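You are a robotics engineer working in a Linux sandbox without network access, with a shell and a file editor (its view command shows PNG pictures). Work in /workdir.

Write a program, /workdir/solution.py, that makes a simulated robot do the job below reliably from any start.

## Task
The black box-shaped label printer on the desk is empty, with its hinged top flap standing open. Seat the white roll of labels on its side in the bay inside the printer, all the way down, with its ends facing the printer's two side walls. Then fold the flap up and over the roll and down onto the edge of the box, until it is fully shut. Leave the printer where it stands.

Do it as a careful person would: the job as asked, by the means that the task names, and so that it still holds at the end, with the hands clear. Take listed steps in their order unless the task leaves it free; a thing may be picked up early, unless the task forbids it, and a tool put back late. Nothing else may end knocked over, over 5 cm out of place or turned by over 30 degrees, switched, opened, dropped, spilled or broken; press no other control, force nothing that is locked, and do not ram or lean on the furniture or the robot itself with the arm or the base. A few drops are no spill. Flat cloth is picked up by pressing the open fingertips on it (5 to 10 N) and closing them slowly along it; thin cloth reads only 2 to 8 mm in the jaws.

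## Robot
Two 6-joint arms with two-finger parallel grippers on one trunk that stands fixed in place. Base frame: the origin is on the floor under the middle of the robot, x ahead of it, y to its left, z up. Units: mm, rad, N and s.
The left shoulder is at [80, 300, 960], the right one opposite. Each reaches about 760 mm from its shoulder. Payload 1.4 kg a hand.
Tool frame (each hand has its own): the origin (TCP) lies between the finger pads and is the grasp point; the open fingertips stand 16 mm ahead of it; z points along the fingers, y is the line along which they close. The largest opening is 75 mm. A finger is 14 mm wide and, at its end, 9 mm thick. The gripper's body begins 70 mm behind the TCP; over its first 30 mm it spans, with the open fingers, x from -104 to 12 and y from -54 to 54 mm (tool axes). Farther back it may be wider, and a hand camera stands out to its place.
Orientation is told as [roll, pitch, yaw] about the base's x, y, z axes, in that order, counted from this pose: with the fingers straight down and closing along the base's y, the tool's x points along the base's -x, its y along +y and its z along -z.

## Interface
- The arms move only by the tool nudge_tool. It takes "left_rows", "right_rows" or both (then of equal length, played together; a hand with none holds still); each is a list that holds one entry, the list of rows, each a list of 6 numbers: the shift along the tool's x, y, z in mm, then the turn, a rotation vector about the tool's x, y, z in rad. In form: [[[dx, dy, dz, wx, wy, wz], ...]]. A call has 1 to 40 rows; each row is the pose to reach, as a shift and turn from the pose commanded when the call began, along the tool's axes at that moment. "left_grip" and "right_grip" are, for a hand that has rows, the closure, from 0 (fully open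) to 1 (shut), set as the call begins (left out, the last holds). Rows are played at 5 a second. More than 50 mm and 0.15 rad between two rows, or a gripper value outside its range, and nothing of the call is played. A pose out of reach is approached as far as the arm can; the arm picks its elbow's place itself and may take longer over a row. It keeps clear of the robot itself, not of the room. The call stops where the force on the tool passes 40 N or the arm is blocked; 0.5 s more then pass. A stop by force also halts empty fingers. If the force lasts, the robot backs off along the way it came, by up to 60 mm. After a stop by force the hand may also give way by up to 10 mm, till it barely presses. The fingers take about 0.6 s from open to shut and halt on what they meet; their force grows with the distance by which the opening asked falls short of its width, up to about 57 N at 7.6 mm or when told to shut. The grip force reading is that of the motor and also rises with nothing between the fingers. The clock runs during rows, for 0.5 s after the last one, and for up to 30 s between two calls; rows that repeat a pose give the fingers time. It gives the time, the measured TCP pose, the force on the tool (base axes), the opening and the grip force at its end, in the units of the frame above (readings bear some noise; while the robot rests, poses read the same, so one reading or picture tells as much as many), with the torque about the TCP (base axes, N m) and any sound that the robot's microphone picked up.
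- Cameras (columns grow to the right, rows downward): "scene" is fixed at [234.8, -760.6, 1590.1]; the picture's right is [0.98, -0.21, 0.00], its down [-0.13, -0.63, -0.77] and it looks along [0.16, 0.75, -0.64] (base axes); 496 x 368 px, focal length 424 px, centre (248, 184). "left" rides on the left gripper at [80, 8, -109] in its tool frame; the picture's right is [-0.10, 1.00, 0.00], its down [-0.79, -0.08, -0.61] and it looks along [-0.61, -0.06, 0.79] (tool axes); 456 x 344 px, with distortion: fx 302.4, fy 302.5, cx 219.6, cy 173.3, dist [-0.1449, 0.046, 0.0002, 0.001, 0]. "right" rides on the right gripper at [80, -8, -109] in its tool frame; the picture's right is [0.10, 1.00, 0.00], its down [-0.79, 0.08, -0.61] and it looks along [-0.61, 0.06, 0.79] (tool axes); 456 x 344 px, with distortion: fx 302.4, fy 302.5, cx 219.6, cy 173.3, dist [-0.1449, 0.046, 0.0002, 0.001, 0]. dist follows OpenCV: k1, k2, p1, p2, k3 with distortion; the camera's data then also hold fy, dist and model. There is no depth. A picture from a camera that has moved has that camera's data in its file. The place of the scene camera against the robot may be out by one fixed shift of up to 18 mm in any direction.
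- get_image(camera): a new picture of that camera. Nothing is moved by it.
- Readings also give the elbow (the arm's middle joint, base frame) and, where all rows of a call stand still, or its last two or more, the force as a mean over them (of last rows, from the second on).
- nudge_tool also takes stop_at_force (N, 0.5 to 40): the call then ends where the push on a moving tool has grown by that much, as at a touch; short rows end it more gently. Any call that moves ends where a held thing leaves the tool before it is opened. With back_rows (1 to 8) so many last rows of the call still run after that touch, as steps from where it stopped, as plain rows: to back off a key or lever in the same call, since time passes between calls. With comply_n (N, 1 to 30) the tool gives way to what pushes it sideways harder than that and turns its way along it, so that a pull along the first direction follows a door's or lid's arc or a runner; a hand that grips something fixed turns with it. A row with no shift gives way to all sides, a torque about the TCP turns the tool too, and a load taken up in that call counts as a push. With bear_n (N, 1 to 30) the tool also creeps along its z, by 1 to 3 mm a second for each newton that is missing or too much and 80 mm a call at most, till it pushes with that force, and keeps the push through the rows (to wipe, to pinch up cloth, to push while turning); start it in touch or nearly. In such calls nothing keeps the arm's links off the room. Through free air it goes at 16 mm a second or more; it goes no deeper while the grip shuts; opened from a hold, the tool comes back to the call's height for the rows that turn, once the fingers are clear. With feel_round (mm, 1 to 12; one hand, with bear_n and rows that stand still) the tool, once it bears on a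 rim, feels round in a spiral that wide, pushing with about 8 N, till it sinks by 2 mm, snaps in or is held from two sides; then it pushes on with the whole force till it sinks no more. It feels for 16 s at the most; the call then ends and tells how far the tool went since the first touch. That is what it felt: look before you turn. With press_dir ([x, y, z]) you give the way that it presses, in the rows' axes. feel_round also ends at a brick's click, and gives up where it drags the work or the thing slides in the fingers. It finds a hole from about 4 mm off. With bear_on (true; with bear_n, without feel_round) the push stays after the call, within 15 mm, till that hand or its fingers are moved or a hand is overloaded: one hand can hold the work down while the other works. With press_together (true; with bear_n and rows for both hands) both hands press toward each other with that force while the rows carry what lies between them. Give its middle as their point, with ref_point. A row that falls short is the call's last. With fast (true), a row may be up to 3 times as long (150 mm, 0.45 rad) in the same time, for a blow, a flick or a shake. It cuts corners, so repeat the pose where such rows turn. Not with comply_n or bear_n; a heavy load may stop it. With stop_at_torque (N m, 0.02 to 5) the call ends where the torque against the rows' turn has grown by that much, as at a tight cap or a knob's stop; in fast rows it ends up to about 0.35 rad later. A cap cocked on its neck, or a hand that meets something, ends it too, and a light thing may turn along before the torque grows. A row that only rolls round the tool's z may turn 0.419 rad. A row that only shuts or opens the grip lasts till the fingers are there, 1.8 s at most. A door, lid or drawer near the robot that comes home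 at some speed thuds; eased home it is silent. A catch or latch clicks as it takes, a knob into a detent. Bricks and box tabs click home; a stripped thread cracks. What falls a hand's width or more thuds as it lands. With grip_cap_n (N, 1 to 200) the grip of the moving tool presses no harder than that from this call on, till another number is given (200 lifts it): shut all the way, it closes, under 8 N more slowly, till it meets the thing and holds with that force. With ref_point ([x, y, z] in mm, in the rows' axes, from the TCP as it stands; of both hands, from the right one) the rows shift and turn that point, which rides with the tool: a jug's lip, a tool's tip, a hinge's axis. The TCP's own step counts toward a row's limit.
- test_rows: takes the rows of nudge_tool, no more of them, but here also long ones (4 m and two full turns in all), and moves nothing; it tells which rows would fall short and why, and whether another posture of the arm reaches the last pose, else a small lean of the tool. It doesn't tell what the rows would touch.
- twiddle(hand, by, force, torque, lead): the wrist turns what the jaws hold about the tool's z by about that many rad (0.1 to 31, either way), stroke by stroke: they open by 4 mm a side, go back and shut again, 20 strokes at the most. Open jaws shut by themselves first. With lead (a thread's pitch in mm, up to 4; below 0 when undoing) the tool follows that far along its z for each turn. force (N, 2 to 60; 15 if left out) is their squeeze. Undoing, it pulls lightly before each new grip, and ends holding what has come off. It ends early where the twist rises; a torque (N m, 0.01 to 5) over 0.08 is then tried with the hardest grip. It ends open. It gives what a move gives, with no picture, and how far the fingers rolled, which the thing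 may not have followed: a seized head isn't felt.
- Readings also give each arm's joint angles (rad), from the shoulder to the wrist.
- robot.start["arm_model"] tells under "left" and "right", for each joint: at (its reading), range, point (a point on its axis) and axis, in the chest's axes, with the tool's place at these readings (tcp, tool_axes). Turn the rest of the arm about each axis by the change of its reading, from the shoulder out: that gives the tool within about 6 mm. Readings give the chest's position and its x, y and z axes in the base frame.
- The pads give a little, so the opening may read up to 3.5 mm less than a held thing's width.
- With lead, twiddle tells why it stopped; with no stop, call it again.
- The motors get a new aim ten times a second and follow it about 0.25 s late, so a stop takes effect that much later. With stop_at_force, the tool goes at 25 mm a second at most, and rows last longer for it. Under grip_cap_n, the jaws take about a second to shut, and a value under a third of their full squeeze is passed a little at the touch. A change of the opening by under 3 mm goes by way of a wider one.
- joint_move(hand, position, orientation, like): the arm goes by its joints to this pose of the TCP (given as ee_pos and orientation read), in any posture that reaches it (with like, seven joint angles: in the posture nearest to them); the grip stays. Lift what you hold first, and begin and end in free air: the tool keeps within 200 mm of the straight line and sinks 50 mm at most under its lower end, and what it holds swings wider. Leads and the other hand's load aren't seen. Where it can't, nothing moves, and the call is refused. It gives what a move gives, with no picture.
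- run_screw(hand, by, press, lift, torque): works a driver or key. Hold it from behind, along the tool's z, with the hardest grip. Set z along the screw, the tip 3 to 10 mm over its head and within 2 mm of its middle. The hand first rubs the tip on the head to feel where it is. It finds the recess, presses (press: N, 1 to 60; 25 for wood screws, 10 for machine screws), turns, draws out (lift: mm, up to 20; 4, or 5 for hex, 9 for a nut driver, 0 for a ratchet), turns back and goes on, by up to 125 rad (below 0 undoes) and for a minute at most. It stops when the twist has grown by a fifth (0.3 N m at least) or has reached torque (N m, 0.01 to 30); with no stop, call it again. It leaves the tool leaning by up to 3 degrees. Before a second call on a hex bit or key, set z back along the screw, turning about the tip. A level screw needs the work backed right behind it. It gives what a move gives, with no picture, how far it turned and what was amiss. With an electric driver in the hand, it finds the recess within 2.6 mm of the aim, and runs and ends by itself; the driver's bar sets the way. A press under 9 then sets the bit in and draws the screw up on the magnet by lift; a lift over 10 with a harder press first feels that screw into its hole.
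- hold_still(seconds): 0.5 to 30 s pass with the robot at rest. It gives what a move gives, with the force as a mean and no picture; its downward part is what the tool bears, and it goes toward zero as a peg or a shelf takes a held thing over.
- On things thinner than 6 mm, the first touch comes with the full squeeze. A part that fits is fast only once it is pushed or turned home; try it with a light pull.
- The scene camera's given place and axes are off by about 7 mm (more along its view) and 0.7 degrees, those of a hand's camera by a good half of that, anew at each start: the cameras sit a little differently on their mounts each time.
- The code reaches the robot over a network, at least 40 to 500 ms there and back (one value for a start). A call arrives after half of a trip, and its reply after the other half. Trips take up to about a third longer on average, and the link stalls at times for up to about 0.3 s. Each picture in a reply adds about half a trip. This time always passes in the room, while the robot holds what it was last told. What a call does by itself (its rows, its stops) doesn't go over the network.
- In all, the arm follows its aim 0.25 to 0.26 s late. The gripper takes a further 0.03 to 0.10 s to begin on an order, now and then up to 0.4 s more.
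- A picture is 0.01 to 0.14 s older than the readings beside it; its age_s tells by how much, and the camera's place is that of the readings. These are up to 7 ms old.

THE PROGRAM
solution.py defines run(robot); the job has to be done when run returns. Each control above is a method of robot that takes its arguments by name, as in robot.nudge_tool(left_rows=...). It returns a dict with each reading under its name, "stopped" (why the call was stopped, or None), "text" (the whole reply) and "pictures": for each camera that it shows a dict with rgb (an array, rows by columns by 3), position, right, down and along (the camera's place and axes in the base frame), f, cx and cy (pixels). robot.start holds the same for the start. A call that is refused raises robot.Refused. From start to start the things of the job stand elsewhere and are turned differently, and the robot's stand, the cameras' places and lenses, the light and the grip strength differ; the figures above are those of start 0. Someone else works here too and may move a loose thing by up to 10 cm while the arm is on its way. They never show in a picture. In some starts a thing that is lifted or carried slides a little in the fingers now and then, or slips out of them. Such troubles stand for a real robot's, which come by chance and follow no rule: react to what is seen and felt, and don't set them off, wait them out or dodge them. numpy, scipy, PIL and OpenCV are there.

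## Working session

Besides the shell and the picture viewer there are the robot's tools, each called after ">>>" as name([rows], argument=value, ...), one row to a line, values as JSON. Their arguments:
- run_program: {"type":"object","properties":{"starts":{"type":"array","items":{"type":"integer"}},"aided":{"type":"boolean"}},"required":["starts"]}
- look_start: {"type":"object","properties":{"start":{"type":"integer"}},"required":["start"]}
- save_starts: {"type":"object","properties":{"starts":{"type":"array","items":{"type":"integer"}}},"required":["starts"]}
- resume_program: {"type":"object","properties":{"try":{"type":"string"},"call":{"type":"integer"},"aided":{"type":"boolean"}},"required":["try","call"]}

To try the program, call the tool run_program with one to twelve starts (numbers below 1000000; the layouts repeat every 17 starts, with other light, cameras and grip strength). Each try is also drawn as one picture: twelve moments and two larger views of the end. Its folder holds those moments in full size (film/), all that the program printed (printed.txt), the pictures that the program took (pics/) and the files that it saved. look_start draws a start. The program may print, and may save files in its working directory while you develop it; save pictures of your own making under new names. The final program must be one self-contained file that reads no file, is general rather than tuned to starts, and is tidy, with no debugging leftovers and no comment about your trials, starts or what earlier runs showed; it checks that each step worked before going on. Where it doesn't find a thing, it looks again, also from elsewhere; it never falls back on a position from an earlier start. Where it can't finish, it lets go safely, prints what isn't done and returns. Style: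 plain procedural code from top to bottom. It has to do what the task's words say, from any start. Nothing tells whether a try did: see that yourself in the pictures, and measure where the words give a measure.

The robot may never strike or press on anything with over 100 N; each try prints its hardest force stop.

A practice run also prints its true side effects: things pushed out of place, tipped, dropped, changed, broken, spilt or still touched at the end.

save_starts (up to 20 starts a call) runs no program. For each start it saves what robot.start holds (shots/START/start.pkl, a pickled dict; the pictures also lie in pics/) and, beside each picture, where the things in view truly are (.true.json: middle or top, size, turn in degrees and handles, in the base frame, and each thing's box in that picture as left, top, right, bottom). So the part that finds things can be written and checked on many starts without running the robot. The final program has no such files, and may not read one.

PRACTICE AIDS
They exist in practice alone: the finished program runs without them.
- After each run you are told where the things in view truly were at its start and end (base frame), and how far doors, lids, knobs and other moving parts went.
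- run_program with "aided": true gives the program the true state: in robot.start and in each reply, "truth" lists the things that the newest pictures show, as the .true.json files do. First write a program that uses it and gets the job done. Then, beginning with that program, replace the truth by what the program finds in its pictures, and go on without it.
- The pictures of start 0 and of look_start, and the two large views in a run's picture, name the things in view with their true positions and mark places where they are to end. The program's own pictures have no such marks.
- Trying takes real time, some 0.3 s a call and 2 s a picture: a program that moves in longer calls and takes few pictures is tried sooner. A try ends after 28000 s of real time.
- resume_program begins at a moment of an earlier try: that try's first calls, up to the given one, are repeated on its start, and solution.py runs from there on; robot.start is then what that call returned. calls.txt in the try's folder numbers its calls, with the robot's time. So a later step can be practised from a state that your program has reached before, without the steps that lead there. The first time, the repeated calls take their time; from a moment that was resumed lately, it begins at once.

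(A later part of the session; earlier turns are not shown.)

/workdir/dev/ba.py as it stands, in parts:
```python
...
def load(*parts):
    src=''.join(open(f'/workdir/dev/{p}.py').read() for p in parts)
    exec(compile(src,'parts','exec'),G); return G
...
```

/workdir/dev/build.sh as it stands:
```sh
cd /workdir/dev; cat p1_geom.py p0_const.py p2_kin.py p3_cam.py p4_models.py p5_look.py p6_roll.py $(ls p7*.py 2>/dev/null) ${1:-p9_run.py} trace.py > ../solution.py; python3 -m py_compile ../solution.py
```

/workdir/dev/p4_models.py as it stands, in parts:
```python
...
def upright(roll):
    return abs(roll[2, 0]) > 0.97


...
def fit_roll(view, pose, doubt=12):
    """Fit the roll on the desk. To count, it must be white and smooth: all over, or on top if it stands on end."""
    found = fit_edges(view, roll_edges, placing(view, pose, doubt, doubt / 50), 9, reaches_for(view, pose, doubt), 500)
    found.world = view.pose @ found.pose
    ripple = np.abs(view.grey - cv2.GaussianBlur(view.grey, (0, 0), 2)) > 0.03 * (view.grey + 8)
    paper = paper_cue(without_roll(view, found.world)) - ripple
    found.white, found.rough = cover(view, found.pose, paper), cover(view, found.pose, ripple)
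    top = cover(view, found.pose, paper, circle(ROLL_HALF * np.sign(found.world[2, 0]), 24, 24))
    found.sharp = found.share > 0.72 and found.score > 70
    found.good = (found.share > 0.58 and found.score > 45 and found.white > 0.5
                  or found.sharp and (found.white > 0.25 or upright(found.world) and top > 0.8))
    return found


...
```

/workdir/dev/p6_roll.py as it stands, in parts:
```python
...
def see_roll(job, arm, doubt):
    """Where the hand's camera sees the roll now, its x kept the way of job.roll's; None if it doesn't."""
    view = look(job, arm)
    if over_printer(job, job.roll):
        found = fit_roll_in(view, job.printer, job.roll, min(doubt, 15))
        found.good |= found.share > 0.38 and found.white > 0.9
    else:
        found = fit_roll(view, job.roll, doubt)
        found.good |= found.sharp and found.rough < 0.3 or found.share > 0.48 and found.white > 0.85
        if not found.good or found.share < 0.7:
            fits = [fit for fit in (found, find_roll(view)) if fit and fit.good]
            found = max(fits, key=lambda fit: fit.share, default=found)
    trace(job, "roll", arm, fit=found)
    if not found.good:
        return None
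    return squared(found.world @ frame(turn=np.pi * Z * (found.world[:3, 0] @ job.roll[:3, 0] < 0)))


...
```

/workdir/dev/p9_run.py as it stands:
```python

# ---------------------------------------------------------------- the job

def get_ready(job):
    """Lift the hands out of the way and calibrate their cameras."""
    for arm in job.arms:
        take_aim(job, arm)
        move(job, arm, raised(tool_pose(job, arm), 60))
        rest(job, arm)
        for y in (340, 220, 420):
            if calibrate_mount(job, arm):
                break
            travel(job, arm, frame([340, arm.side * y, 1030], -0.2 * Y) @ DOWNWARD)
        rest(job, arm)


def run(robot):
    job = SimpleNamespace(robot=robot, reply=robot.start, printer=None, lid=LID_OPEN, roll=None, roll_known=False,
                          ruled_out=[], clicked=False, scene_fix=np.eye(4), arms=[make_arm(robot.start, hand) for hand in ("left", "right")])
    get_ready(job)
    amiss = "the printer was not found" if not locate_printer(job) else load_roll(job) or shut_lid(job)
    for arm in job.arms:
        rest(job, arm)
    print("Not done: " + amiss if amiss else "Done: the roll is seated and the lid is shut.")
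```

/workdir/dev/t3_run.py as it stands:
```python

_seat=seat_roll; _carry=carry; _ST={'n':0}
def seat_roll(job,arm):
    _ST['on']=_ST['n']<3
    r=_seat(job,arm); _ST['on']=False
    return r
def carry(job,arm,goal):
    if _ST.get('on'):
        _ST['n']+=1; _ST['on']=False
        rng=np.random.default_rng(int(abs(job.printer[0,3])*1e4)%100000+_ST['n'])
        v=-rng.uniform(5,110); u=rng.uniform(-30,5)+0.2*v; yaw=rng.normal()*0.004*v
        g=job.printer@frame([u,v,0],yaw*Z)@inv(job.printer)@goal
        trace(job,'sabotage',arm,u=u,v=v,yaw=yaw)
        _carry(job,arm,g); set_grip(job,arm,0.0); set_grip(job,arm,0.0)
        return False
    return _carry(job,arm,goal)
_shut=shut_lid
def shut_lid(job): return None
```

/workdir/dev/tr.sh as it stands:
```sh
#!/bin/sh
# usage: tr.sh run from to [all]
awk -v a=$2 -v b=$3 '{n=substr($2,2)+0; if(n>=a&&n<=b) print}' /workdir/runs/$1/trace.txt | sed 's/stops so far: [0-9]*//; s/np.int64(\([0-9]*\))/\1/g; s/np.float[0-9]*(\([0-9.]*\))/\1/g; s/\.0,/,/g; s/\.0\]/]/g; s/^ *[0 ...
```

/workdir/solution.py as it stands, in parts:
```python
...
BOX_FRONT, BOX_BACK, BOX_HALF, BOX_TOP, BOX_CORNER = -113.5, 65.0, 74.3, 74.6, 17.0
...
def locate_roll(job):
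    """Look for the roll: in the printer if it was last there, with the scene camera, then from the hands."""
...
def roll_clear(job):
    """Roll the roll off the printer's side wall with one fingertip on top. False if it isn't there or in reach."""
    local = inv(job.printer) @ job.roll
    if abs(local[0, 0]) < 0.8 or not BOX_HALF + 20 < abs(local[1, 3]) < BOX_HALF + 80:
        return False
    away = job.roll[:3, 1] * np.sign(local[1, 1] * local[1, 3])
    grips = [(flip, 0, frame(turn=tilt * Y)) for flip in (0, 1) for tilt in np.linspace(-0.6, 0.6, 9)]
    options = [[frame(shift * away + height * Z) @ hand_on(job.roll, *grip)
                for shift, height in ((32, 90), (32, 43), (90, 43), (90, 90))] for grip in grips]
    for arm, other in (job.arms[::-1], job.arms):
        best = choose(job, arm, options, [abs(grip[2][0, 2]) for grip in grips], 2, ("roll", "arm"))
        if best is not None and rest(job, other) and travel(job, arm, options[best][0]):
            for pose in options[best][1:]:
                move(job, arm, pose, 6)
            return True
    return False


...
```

```bash
cd /workdir/dev; python3 - <<'E'
import re
s=open('p6_roll.py').read()
a="        found.good |= found.share > 0.38 and found.white > 0.9\n"
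b="        found.good |= found.share > 0.38 and found.white > 0.9 or found.share > 0.72 and found.white > 0.35\n"
assert a in s
open('p6_roll.py','w').write(s.replace(a,b))
E
cat p9_run.py t3_run.py > /tmp/t.py; sh build.sh /tmp/t.py; echo built; sh tr.sh 023_start35 29 62 all | cut -c1-230
```

```text
built
#29 look r pic9 TRUE roll [431, -152, 785] 135.0 0 prn [508, 130, 787] -90.0 lid 100.0
#29 held r fit=[sh 0.72 n 92] held=(-4.2 -0.2 -0.6 yaw 0.0 up 0.1)
#30 play r (426.6 -152.3 781.4 yaw 135.3 up -0.7) F [1.33, 0.79, 1.92] w 69.1 lag [-2, 13, 0, -1, 4, -4] 
#31 play r (424.5 -154.4 805.8 yaw 135.3 up -0.4) F [0.7, 0.1, -3.8] w 69.1 lag [-1, -31, -9, 3, -1, -3] 
#32 look r pic10 TRUE roll [429, -154, 808] 135.0 1 prn [508, 130, 787] -90.0 lid 100.0
#32 held r fit=[sh 0.72 n 86] held=(-4.5 0.2 -1.2 yaw 0.0 up 0.0)
#32 carry r levels=[0, 0, 0, 0, 0, 0, 0, 0, 0, 0, 0, 0, 0, 0, 0] needed=16 gap=24.78
#33 play r (438.2 -137.4 834.4 yaw 150.5 up -1.3) F [-3.3, -0.1, 0] w 0.2 lag [220, 259, -356, 149, 9, -818] stopped in row 9 (right hand): the held thing left the tool; the commanded pose is now the measured o
#34 play r (437.0 -138.8 864.4 yaw 150.5 up -1.6) F [-0.1, 0.1, -1.1] w 0.2 lag [-1, -16, -14, 4, -2, -6] 
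#35 play r (434.6 -139.6 904.5 yaw 150.5 up -1.6) F [0.7, 0.4, -1.7] w 0.2 lag [-2, -11, -21, 11, -4, -8] 
#36 play r (434.9 -139.5 905.9 yaw 150.8 up -1.7) F [-0.24, 0.22, -1.95] w 74.7 lag [-2, -9, -19, 9, -4, -3] 
#37 play r (434.5 -139.6 905.5 yaw 150.8 up -1.7) F [-1.6, -1.5, -1.4] w 74.7 lag [-2, -2, 0, -2, 0, 0] 
#38 play r (260.2 -339.8 967.2 yaw -180.0 up -6.0) F [1.4, 0.4, 0.2] w 74.7 lag [-3, -10, 8, 4, -6, -7] 
#39 look - pic11 TRUE roll [444, -137, 785] 146.0 27 prn [508, 130, 787] -90.0 lid 100.0
#39 roll - fit=[sh 0.80 n 92 wh 0.98 r 0.00 (443.2 -144.7 776.9 yaw 147.2 up -0.2)]
#39 stage r total=0.52 spot=(-100.0 -200.0 35.0 yaw 30.0 up 0.0)
#40 play r (414.9 -125.7 891.1 yaw 147.4 up -0.4) F [-5.1, -2.7, -1.9] w 74.7 lag [3, 11, -10, 4, -7, 4] 
#41 look r pic12 TRUE roll [444, -137, 785] 146.0 27 prn [508, 130, 787] -90.0 lid 100.0
#41 roll r fit=[sh 0.81 n 131 wh 0.90 r 0.04 (443.1 -140.1 781.4 yaw 146.0 up -0.7)]
#42 play r (436.0 -137.1 837.5 yaw 146.3 up -0.5) F [-2.7, -1, 0.9] w 74.7 lag [-4, 12, 1, -5, 1, -3] 
#43 play r (441.9 -136.2 839.7 yaw 145.9 up -1.2) F [-4.4, -1.9, 0.5] w 74.7 lag [-4, 8, -4, 0, -1, 4] 
#44 play r (435.2 -138.4 836.2 yaw 145.7 up -0.1) F [-1.2, 0, -0.1] w 74.7 lag [-2, 4, -3, 5, -6, -1] 
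#45 play r (438.7 -136.3 840.7 yaw 146.2 up -0.5) F [-3.3, -2, -0.3] w 74.7 lag [1, 0, 1, -6, -3, -1] 
#46 look r pic13 TRUE roll [444, -137, 785] 146.0 27 prn [508, 130, 787] -90.0 lid 100.0
#46 roll r fit=[sh 0.80 n 131 wh 0.93 r 0.03 (442.7 -140.5 782.5 yaw 146.0 up -0.8)]
#47 play r (438.3 -138.2 810.4 yaw 146.0 up -0.6) F [-1.5, 0.2, 2] w 74.7 lag [-1, 12, 4, -8, 5, 0] 
#48 play r (438.7 -136.9 780.7 yaw 146.1 up -0.8) F [-3.1, -0.8, 2.2] w 74.7 lag [0, 13, 2, -5, 6, -1] 
#49 look r pic14 TRUE roll [444, -137, 785] 146.0 27 prn [508, 130, 787] -90.0 lid 100.0
#49 held r fit=[sh 0.70 n 92] held=(-5.0 -0.5 -2.0 yaw 0.2 up 0.0)
#50 play r (438.6 -136.7 780.4 yaw 146.2 up -0.9) F [2.01, 0.51, 2.13] w 69.1 lag [-2, 13, 1, -1, 4, -1] 
#51 play r (434.8 -139.4 802.6 yaw 146.1 up -0.3) F [-0.5, -0.4, -5.3] w 69.1 lag [-1, -33, -10, 6, -1, -3] 
#52 look r pic15 TRUE roll [440, -139, 806] 146.0 28 prn [508, 130, 787] -90.0 lid 100.0
#52 held r fit=[sh 0.70 n 87] held=(-5.1 0.1 -2.0 yaw 0.1 up -0.2)
#52 carry r levels=[0, 0, 0, 0, 0, 0, 0, 0, 0, 0, 0, 0, 0, 0, 0] needed=16 gap=22.45
#53 play r (431.9 -77.7 803.9 yaw -150.1 up 0.4) F [-5.1, -3.9, -1.4] w 68.6 lag [2, -4, -9, 6, -6, 3] 
#54 look r pic16 TRUE roll [436, -74, 785] -152.0 34 prn [508, 130, 787] -90.0 lid 100.0
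#54 held r fit=[sh 0.27 n 94] held=(-5.5 -0.2 5.9 yaw 2.3 up -19.3)
#55 play r (432.6 -76.8 803.2 yaw -150.1 up 0.0) F [6, 2.5, 4] w 68.6 lag [3, 9, 19, -34, -9, 2] 
#56 play r (432.5 -76.8 802.9 yaw -150.1 up -0.3) F [1.2, 0.4, 5.6] w 68.3 lag [3, 20, 17, -35, -6, 1] 
#57 play r (432.4 -76.8 802.4 yaw -150.1 up -0.3) F [2.9, 0.4, 6.9] w 68.3 lag [4, 28, 18, -43, -7, 0] 
#58 play r (432.2 -76.6 802.3 yaw -150.0 up -0.4) F [4.8, 1.2, 9.3] w 68.3 lag [4, 43, 12, -36, -8, -2] 
#59 play r (432.3 -76.7 801.5 yaw -150.0 up -0.4) F [1.1, -0.3, 12.6] w 68.3 lag [3, 64, 27, -76, -11, -3] 
#60 play r (432.7 -75.4 774.7 yaw -149.9 up -0.4) F [0.72, -0.01, 3.44] w 75.1 lag [5, 18, 3, -4, -6, 0] 
#61 play r (432.3 -74.2 793.3 yaw -149.9 up -0.3) F [0.9, -0.4, -2.4] w 75.1 lag [1, -21, -3, 0, -9, -3] 
#62 play r (432.7 -75.7 839.7 yaw -150.0 up -0.4) F [-0.8, 0.5, -3] w 75.1 lag [-2, -20, -11, 6, -8, -5] 
```

>>> run_program(starts=[41], aided=true)

```text
start 41: the program ran to its end; ended at 642 s after 236 calls; force stops 0; side effects: none; picture: runs/024_start41/film.png
truly, at the start (base frame, mm): label roll middle [437.0, -133.0, 785.0], turned -127.0 degrees; label printer roll bay top [535.0, 130.0, 758.0], turned -90.0 degrees; label printer lid middle [643.0, 130.0, 906.0], turned to 100.0 degrees (shut 0.0, open 100.0); label printer middle [508.0, 130.0, 787.0], turned -90.0 degrees; label feed button middle [418.0, 102.0, 790.0], slid to -0.0 (shut 0.0, open 2.0); middle desk drawer middle [500.0, 225.0, 654.0], slid to 0.0 (shut 0.0, open 320.0); right desk drawer middle [500.0, -404.0, 654.0], slid to 0.0 (shut 0.0, open 320.0); whiteboard eraser middle [710.0, 175.0, 764.0], turned -66.0 degrees; notebook middle [720.0, -410.0, 756.0], turned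 -99.0 degrees; rubber stamp middle [650.0, -550.0, 789.0], turned -55.0 degrees; label printer cord middle [682.0, 79.0, 760.0]; stapler arm middle [766.0, -211.0, 791.0], turned to -0.0 degrees (shut 0.0, open 9.0); stapler middle [765.0, -210.0, 766.0], turned -62.0 degrees
truly, at the end (base frame, mm): label roll middle [536.0, 133.0, 793.0], turned 91.0 degrees; label printer lid middle [643.0, 130.0, 906.0], turned to 100.0 degrees (shut 0.0, open 100.0); label feed button middle [418.0, 102.0, 790.0], slid to -0.0 (shut 0.0, open 2.0); label printer middle [508.0, 130.0, 787.0], turned -90.0 degrees; right desk drawer middle [500.0, -404.0, 654.0], slid to 0.0 (shut 0.0, open 320.0); middle desk drawer middle [500.0, 225.0, 654.0], slid to 0.0 (shut 0.0, open 320.0)
truly, parts that move: label printer lid turns from 0 (shut) to 100 (open) degrees: 100 at the start, 100 to 100 on the way, 100 at the end; label feed button slides from 0 (shut) to 2 (open) mm: -0 at the start, -0 to -0 on the way, -0 at the end; middle desk drawer slides from 0 (shut) to 320 (open) mm: 0 at the start, 0 to 0 on the way, 0 at the end; right desk drawer slides from 0 (shut) to 320 (open) mm: 0 at the start, 0 to 0 on the way, 0 at the end; stapler arm turns from 0 (shut) to 9 (open) degrees: -0 at the start, -0 to -0 on the way, -0 at the end; number pad plus key slides from 0 (shut) to 2 (open) mm: -0 at the start, -0 to -0 on the way, -0 at the end; number pad clear key slides from 0 (shut) to 2 (open) mm: -0 at the start, -0 to -0 on the way, -0 at the end; number pad dot key slides from 0 (shut) to 2 (open) mm: -0 at the start, -0 to -0 on the way, -0 at the end
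Done: the roll is seated and the lid is shut.
```

```bash
cd /workdir; python3 dev/dg.py '024*'; grep -o 'TRUE roll.*prn' runs/024_start41/trace.txt | uniq | tail -40
```

```text
024_start41: P.81 P.86 P.79 P.84 P.79 R.81 Rl.81 Rl.76 #30Hl0.73(-8,1,0°) #33Hl0.82(-8,1,0°) P.79 #34planl sabotage l u=-12.07 v=-22.99 yaw=0.00 #34carryl R.81 Rl.81 Rl.78 #50Hl0.75(-5,-1,0°) #53Hl0.76(-5,-1,0°) P.79 #54planl sabotage l u=-17.61 v=-49.82 yaw=-0.14 #54carryl P.80 I.59 P.81 I.89 #64stager Rr.90 Rr.83 #72Hr0.40(12,16,56°) P.83 I.86 #78stager Rr.90 Rr.80 #87Hr0.47(14,18,43°) #90carryr #93rlag50 #95rlag52 #96rlag52 #97rlag52 #98rlag51 #99rlag45 Rl.73 Rl.79 #110Hl0.79(-2,-1,-0°) #113Hl0.82(-2,-1,-0°) P.79 #114planl sabotage l u=-26.99 v=-79.06 yaw=0.61 #114carryl P.83 I- R.87 #124stager Rr.91 Rr.90 R.88 #131stager Rr.90 Rr.90 R.88 #137stager Rr.89 Rr.91 R.86 #143stager Rr.89 Rr.89 R.87 #149stager Rr.90 Rr.89 R.87 #155stager Rr.89 Rr.87 R.87 #164stager Rr.89 Rr.89 R.88 #172stager Rr.89 Rr.89 R.87 #178stager Rr.90 Rr.88 R.88 #184stager Rr.91 Rr.76 #191Hr0.84(12,18,42°) #194carryr #196rlag45 #198rlag55 #199rlag49 #200rlag49 #201rlag49 Rl.76 Rl.81 #214Hl0.81(-3,-2,-0°) P.79 #218planl #218carryl B.73(-2,0.4,121) B.68(-0,0.7,102) B.79(1,1.5,88) P.79 I.98
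TRUE roll [437.0, -133.0, 785.0] -127.0 0 prn
TRUE roll [435.0, -132.0, 785.0] -127.0 9 prn
TRUE roll [433.0, -127.0, 797.0] -127.0 5 prn
TRUE roll [441.0, -133.0, 785.0] -127.0 12 prn
TRUE roll [440.0, -133.0, 785.0] -126.0 9 prn
TRUE roll [438.0, -130.0, 805.0] -127.0 13 prn
TRUE roll [538.0, 141.0, 808.0] -180.0 90 prn
TRUE roll [536.0, 137.0, 808.0] 133.0 90 prn
TRUE roll [527.0, 129.0, 859.0] 45.0 94 prn
TRUE roll [433.0, -28.0, 809.0] -75.0 150 prn
TRUE roll [437.0, -30.0, 785.0] -75.0 153 prn
TRUE roll [436.0, -30.0, 785.0] -75.0 153 prn
TRUE roll [432.0, -29.0, 804.0] -76.0 152 prn
TRUE roll [479.0, -22.0, 800.0] -45.0 90 prn
TRUE roll [469.0, -27.0, 814.0] -145.0 87 prn
TRUE roll [434.0, -28.0, 804.0] 106.0 86 prn
TRUE roll [436.0, -27.0, 785.0] 106.0 81 prn
TRUE roll [434.0, -27.0, 808.0] 106.0 82 prn
TRUE roll [533.0, 132.0, 871.0] 90.0 83 prn
TRUE roll [536.0, 132.0, 851.0] 90.0 82 prn
TRUE roll [537.0, 132.0, 837.0] 90.0 82 prn
TRUE roll [536.0, 133.0, 793.0] 91.0 81 prn
```

```bash
cd /workdir; sh dev/tr.sh 024_start41 122 138 all | cut -c1-230; echo; sh dev/tr.sh 024_start41 183 192 all | cut -c1-230; echo; sh dev/tr.sh 024_start41 64 76 all | cut -c1-230
```

```text
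#122 look l pic34 TRUE roll [479, -22, 800] -45.0 90 prn [508, 130, 787] -90.0 lid 100.0
#122 printer - fit=[sh 0.83 n 211 (532.2 138.4 749.4 yaw 1.3 up 0.5)]
#122 inside - fit=None rel=None
#123 play l (259.6 340.1 967.6 yaw 179.5 up -6.3) F [3.8, -0.5, 1.9] w 75.1 lag [-3, -1, 1, 6, -4, 2] 
#124 look - pic35 TRUE roll [479, -22, 800] -45.0 90 prn [508, 130, 787] -90.0 lid 100.0
#124 roll - fit=[sh 0.87 n 132 wh 0.39 r 0.37 (476.5 -17.4 796.5 yaw 130.5 up -89.9)]
#124 stage r total=0.75 spot=(-100.0 -150.0 35.0 yaw 105.0 up 0.0)
#125 play r (476.4 -125.7 880.3 yaw -89.5 up -47.4) F [-4, -0.2, 0.7] w 75.2 lag [4, 6, 0, -7, -7, -1] 
#126 look r pic36 TRUE roll [479, -22, 800] -45.0 90 prn [508, 130, 787] -90.0 lid 100.0
#126 roll r fit=[sh 0.91 n 132 wh 0.22 r 0.07 (475.5 -12.2 793.4 yaw -135.5 up -88.9)]
#127 play r (473.5 -59.2 859.5 yaw -90.6 up -47.6) F [-1.5, -0.7, 1.3] w 75.2 lag [7, 11, 3, -5, 11, 3] 
#128 play r (475.8 -57.7 857.1 yaw -89.2 up -47.1) F [-2.3, -0.5, 0.4] w 75.2 lag [2, 9, -10, 5, 5, -3] 
#129 look r pic37 TRUE roll [479, -22, 800] -45.0 90 prn [508, 130, 787] -90.0 lid 100.0
#129 roll r fit=[sh 0.90 n 73 wh 0.19 r 0.04 (476.6 -10.8 795.9 yaw -136.7 up -89.1)]
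#130 play r (261.0 -340.8 966.0 yaw 179.7 up -6.2) F [0.3, 0.6, -1.8] w 75.2 lag [-4, -9, -7, 6, 2, 3] 
#131 look - pic38 TRUE roll [479, -22, 800] -45.0 90 prn [508, 130, 787] -90.0 lid 100.0
#131 roll - fit=[sh 0.88 n 133 wh 0.36 r 0.38 (476.5 -17.4 796.6 yaw 128.0 up -89.9)]
#131 stage r total=0.75 spot=(-100.0 -150.0 35.0 yaw 105.0 up 0.0)
#132 play r (476.0 -125.9 877.0 yaw -90.2 up -46.8) F [-3.1, -0.1, 0.4] w 75.2 lag [6, 10, 2, -11, -11, -3] 
#133 look r pic39 TRUE roll [479, -22, 800] -45.0 90 prn [508, 130, 787] -90.0 lid 100.0
#133 roll r fit=[sh 0.90 n 132 wh 0.23 r 0.07 (475.5 -11.7 793.4 yaw -138.6 up -89.0)]
#134 play r (474.4 -58.9 857.2 yaw -90.0 up -47.2) F [-4.4, -1.5, 0.7] w 75.2 lag [7, 9, -2, -11, 11, 11] 
#135 look r pic40 TRUE roll [479, -22, 800] -45.0 90 prn [508, 130, 787] -90.0 lid 100.0
#135 roll r fit=[sh 0.90 n 73 wh 0.20 r 0.04 (476.5 -10.3 795.7 yaw -136.9 up -89.1)]
#136 play r (260.7 -340.4 965.4 yaw -179.9 up -5.9) F [0.3, 0.7, -2] w 75.2 lag [-6, -9, -3, -1, 3, 5] 
#137 look - pic41 TRUE roll [479, -22, 800] -45.0 90 prn [508, 130, 787] -90.0 lid 100.0
#137 roll - fit=[sh 0.88 n 133 wh 0.39 r 0.38 (476.5 -18.1 795.1 yaw 112.5 up -89.7)]
#137 stage r total=0.75 spot=(-100.0 -150.0 35.0 yaw 105.0 up 0.0)
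#138 play r (475.8 -124.1 872.1 yaw -90.2 up -47.1) F [-5.5, -0.6, -0.4] w 75.2 lag [2, 6, -4, 4, -9, -10] 

#183 play r (260.5 -341.3 963.8 yaw -179.9 up -5.7) F [0.3, 0.6, -1.4] w 75.2 lag [-2, -10, -5, 6, 4, 6] 
#184 look - pic62 TRUE roll [479, -22, 800] -45.0 90 prn [508, 130, 787] -90.0 lid 100.0
#184 roll - fit=[sh 0.88 n 133 wh 0.39 r 0.36 (476.5 -17.3 796.7 yaw 127.0 up -89.9)]
#184 stage r total=0.75 spot=(-100.0 -150.0 35.0 yaw 105.0 up 0.0)
#185 play r (475.8 -124.0 876.9 yaw -90.0 up -47.1) F [-4.7, 0.2, 0.2] w 75.2 lag [3, 9, -7, 4, -7, -9] 
#186 look r pic63 TRUE roll [479, -22, 800] -45.0 90 prn [508, 130, 787] -90.0 lid 100.0
#186 roll r fit=[sh 0.91 n 132 wh 0.22 r 0.07 (475.8 -12.0 793.8 yaw -138.0 up -89.0)]
#187 play r (475.8 -58.1 858.4 yaw -89.7 up -47.1) F [-4.4, -1.6, -1.2] w 75.2 lag [3, 6, 1, -15, 10, 9] 
#188 look r pic64 TRUE roll [479, -22, 800] -45.0 90 prn [508, 130, 787] -90.0 lid 100.0
#188 roll r fit=[sh 0.76 n 111 wh 0.21 r 0.04 (476.3 -10.5 795.7 yaw 178.0 up -89.3)]
#189 play r (478.7 -33.7 841.5 yaw -89.6 up -47.6) F [-1, -1.4, 1.8] w 75.2 lag [4, 10, 0, 1, 11, 1] 
#190 play r (474.5 -13.7 818.3 yaw -90.2 up -46.8) F [-3.5, -1.8, 0.6] w 75.2 lag [2, 14, -7, -3, 5, 1] 
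#191 look r pic65 TRUE roll [479, -22, 800] -45.0 90 prn [508, 130, 787] -90.0 lid 100.0
#191 held r fit=[sh 0.84 n 49] held=(11.5 -1.7 17.9 yaw 0.9 up 42.3)
#192 play r (475.9 -13.4 818.2 yaw -90.0 up -46.6) F [-2.4, -1.37, 1.41] w 69.2 lag [2, 10, 0, -7, 2, 1] 

#64 look l pic19 TRUE roll [538, 141, 808] -180.0 90 prn [508, 130, 787] -90.0 lid 100.0
#64 printer - fit=[sh 0.81 n 197 (532.0 138.3 749.0 yaw 1.1 up 0.4)]
#64 inside - fit=[sh 0.89 n 117 wh 0.83 (535.9 148.5 807.7 yaw 3.3 up -88.9)] rel=(4.5 10.2 58.7 yaw -7.3 up -89.3)
#64 stage r total=0.73 spot=(-100.0 -150.0 35.0 yaw 105.0 up 0.0)
#65 play l (260.6 341.3 966.6 yaw 179.9 up -6.4) F [2.3, -0.7, 0.9] w 75.3 lag [6, -5, 4, 3, -1, 3] 
#66 play r (483.6 54.3 886.3 yaw -120.5 up -46.8) F [-4.7, -3.5, 0.7] w 74.8 lag [6, 8, -6, -7, -6, -3] 
#67 look r pic20 TRUE roll [538, 141, 808] -180.0 90 prn [508, 130, 787] -90.0 lid 100.0
#67 roll r fit=[sh 0.90 n 96 wh 0.63 (532.3 154.5 807.8 yaw 120.5 up -89.6)]
#68 play r (508.1 114.9 872.8 yaw -119.6 up -47.3) F [-4.4, -3.9, -0.4] w 74.8 lag [3, 15, -14, 12, 4, 6] 
#69 look r pic21 TRUE roll [538, 141, 808] -180.0 90 prn [508, 130, 787] -90.0 lid 100.0
#69 roll r fit=[sh 0.83 n 103 wh 0.63 (531.0 155.4 809.1 yaw 96.8 up -89.5)]
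#70 play r (518.3 133.0 853.5 yaw -119.6 up -47.3) F [-5.6, -5, 0.8] w 74.8 lag [6, 22, -27, 19, 8, 9] 
#71 play r (528.9 153.7 831.6 yaw -120.1 up -46.9) F [-7.1, -5.5, 1] w 74.8 lag [3, 14, -11, 9, 3, 6] 
#72 look r pic22 TRUE roll [538, 141, 808] -180.0 90 prn [508, 130, 787] -90.0 lid 100.0
#72 held r fit=[sh 0.40 n 56] held=(12.4 0.8 15.5 yaw 1.6 up 56.3)
#73 play r (528.7 153.8 831.6 yaw -120.1 up -46.9) F [-6.44, -5.97, 0.42] w 74.8 lag [3, 12, -11, 7, 3, 6] 
#74 play r (517.1 134.7 844.0 yaw -120.4 up -46.0) F [6.1, 6.2, -1] w 74.8 lag [-3, -20, 5, -8, -10, -3] 
#75 play r (503.9 111.7 879.6 yaw -120.0 up -47.0) F [4, 3.5, -0.9] w 74.8 lag [-4, -23, 18, -8, -6, -3] 
#76 play r (259.9 -339.8 968.4 yaw -179.8 up -6.5) F [-0.6, 1.4, -2.3] w 74.8 lag [-6, -7, -7, 5, 2, -2] 
```

```bash
cd /workdir/dev; python3 - <<'E'
s=open('p6_roll.py').read()
a="        found.good |= found.sharp and found.rough < 0.3 or found.share > 0.48 and found.white > 0.85\n"
b="        found.good |= found.share > 0.72 and found.score > 45 and found.rough < 0.3\n        found.good |= found.share > 0.48 and found.white > 0.85\n"
assert a in s
s=s.replace(a,b)
open('p6_roll.py','w').write(s)
s=open('p4_models.py').read()
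a="""    found.sharp = found.share > 0.72 and found.score > 70
    found.good = (found.share > 0.58 and found.score > 45 and found.white > 0.5
                  or found.sharp and (found.white > 0.25 or upright(found.world) and top > 0.8))
"""
b="""    sharp = found.share > 0.72 and found.score > 70
    found.good = (found.share > 0.58 and found.score > 45 and found.white > 0.5
                  or sharp and (found.white > 0.25 or upright(found.world) and top > 0.8))
"""
assert a in s
open('p4_models.py','w').write(s.replace(a,b))
import glob,json
for n in range(17):
    for f in glob.glob(f'/workdir/shots/{n}/pics/*scene*.true.json'):
        d=json.load(open(f)); d=d if isinstance(d,list) else d.get('things',d)
        r=[a for a in d if a['name']=='label roll']; p=[a for a in d if a['name']=='label printer']
        print(n, r and (r[0]['centre'],r[0]['yaw']), p and p[0]['centre'])
E
grep -n "sharp" p*.py
```

```text
0 ([493.0, -307.0, 785.0], 100.0) [508.0, 80.0, 787.0]
1 ([431.0, -152.0, 785.0], 135.0) [508.0, 130.0, 787.0]
2 ([423.0, -141.0, 785.0], -161.0) [508.0, 180.0, 787.0]
3 ([546.0, -181.0, 785.0], -61.0) [508.0, 80.0, 787.0]
4 ([601.0, -143.0, 785.0], 117.0) [558.0, 130.0, 787.0]
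5 ([450.0, -151.0, 785.0], -17.0) [458.0, 180.0, 787.0]
6 ([493.0, -19.0, 785.0], -43.0) [558.0, 180.0, 787.0]
7 ([437.0, -133.0, 785.0], -127.0) [508.0, 130.0, 787.0]
8 ([492.0, -188.0, 785.0], 88.0) [508.0, 130.0, 787.0]
9 ([566.0, -41.0, 785.0], -156.0) [558.0, 130.0, 787.0]
10 ([421.0, -234.0, 785.0], -157.0) [508.0, 80.0, 787.0]
11 ([470.0, -133.0, 785.0], 146.0) [558.0, 130.0, 787.0]
12 ([438.0, -136.0, 785.0], 79.0) [508.0, 180.0, 787.0]
13 ([446.0, -205.0, 785.0], 28.0) [458.0, 130.0, 787.0]
14 ([455.0, -95.0, 785.0], 40.0) [558.0, 130.0, 787.0]
15 ([430.0, -148.0, 785.0], -107.0) [508.0, 130.0, 787.0]
16 ([390.0, -136.0, 785.0], -83.0) [508.0, 180.0, 787.0]
p4_models.py:227:    sharp = found.share > 0.72 and found.score > 70
p4_models.py:229:                  or sharp and (found.white > 0.25 or upright(found.world) and top > 0.8))
```

```bash
cd /workdir/dev; cat > t5_run.py <<'E'

_load=load_roll
def load_roll(job):
    locate_roll(job); print('clear',roll_clear(job), job.roll[:3,3]); job.roll_known=False; locate_roll(job); print(job.roll[:3,3])
    return "test"
E
cat p9_run.py t5_run.py > /tmp/t.py; sh build.sh /tmp/t.py; sed -i 's/< BOX_HALF + 80:/< BOX_HALF + 280:/' ../solution.py; grep -c "BOX_HALF + 280" ../solution.py
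```

```text
1
```

>>> run_program(starts=[26], aided=true)

```text
start 26: the program ran to its end; ended at 73 s after 27 calls; force stops 0; side effects: none; picture: runs/025_start26/film.png
truly, at the start (base frame, mm): label roll middle [566.0, -41.0, 785.0], turned -156.0 degrees; label printer roll bay top [585.0, 130.0, 758.0], turned -90.0 degrees; label printer lid middle [693.0, 130.0, 906.0], turned to 100.0 degrees (shut 0.0, open 100.0); label feed button middle [468.0, 102.0, 790.0], slid to -0.0 (shut 0.0, open 2.0); label printer middle [558.0, 130.0, 787.0], turned -90.0 degrees; middle desk drawer middle [550.0, 225.0, 654.0], slid to 0.0 (shut 0.0, open 320.0); right desk drawer middle [550.0, -404.0, 654.0], slid to 0.0 (shut 0.0, open 320.0); whiteboard eraser middle [760.0, 175.0, 764.0], turned -66.0 degrees; rubber stamp middle [700.0, -550.0, 789.0], turned -55.0 degrees; notebook middle [770.0, -410.0, 756.0], turned -99.0 degrees; mouse middle [810.0, 290.0, 766.0], turned -90.0 degrees; label printer cord middle [732.0, 79.0, 760.0]; stapler arm middle [816.0, -211.0, 791.0], turned to -0.0 degrees (shut 0.0, open 9.0); stapler middle [815.0, -210.0, 766.0], turned -62.0 degrees
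truly, at the end (base frame, mm): label roll middle [578.0, -66.0, 785.0], turned -156.0 degrees; label printer roll bay top [585.0, 130.0, 758.0], turned -90.0 degrees; label printer lid middle [693.0, 130.0, 906.0], turned to 100.0 degrees (shut 0.0, open 100.0); label feed button middle [468.0, 102.0, 790.0], slid to -0.0 (shut 0.0, open 2.0); label printer middle [558.0, 130.0, 787.0], turned -90.0 degrees; middle desk drawer middle [550.0, 225.0, 654.0], slid to 0.0 (shut 0.0, open 320.0); right desk drawer middle [550.0, -404.0, 654.0], slid to 0.0 (shut 0.0, open 320.0)
truly, parts that move: label printer lid turns from 0 (shut) to 100 (open) degrees: 100 at the start, 100 to 100 on the way, 100 at the end; label feed button slides from 0 (shut) to 2 (open) mm: -0 at the start, -0 to -0 on the way, -0 at the end; middle desk drawer slides from 0 (shut) to 320 (open) mm: 0 at the start, 0 to 0 on the way, 0 at the end; right desk drawer slides from 0 (shut) to 320 (open) mm: 0 at the start, 0 to 0 on the way, 0 at the end; stapler arm turns from 0 (shut) to 9 (open) degrees: -0 at the start, -0 to -0 on the way, -0 at the end; right mouse button slides from 0 (shut) to 1 (open) mm: -0 at the start, -0 to -0 on the way, -0 at the end; left mouse button slides from 0 (shut) to 1 (open) mm: -0 at the start, -0 to -0 on the way, -0 at the end
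clear True [577.54063199 -17.7846269  781.18063453]
[589.68400501 -42.94493682 781.24962364]
Not done: test
```

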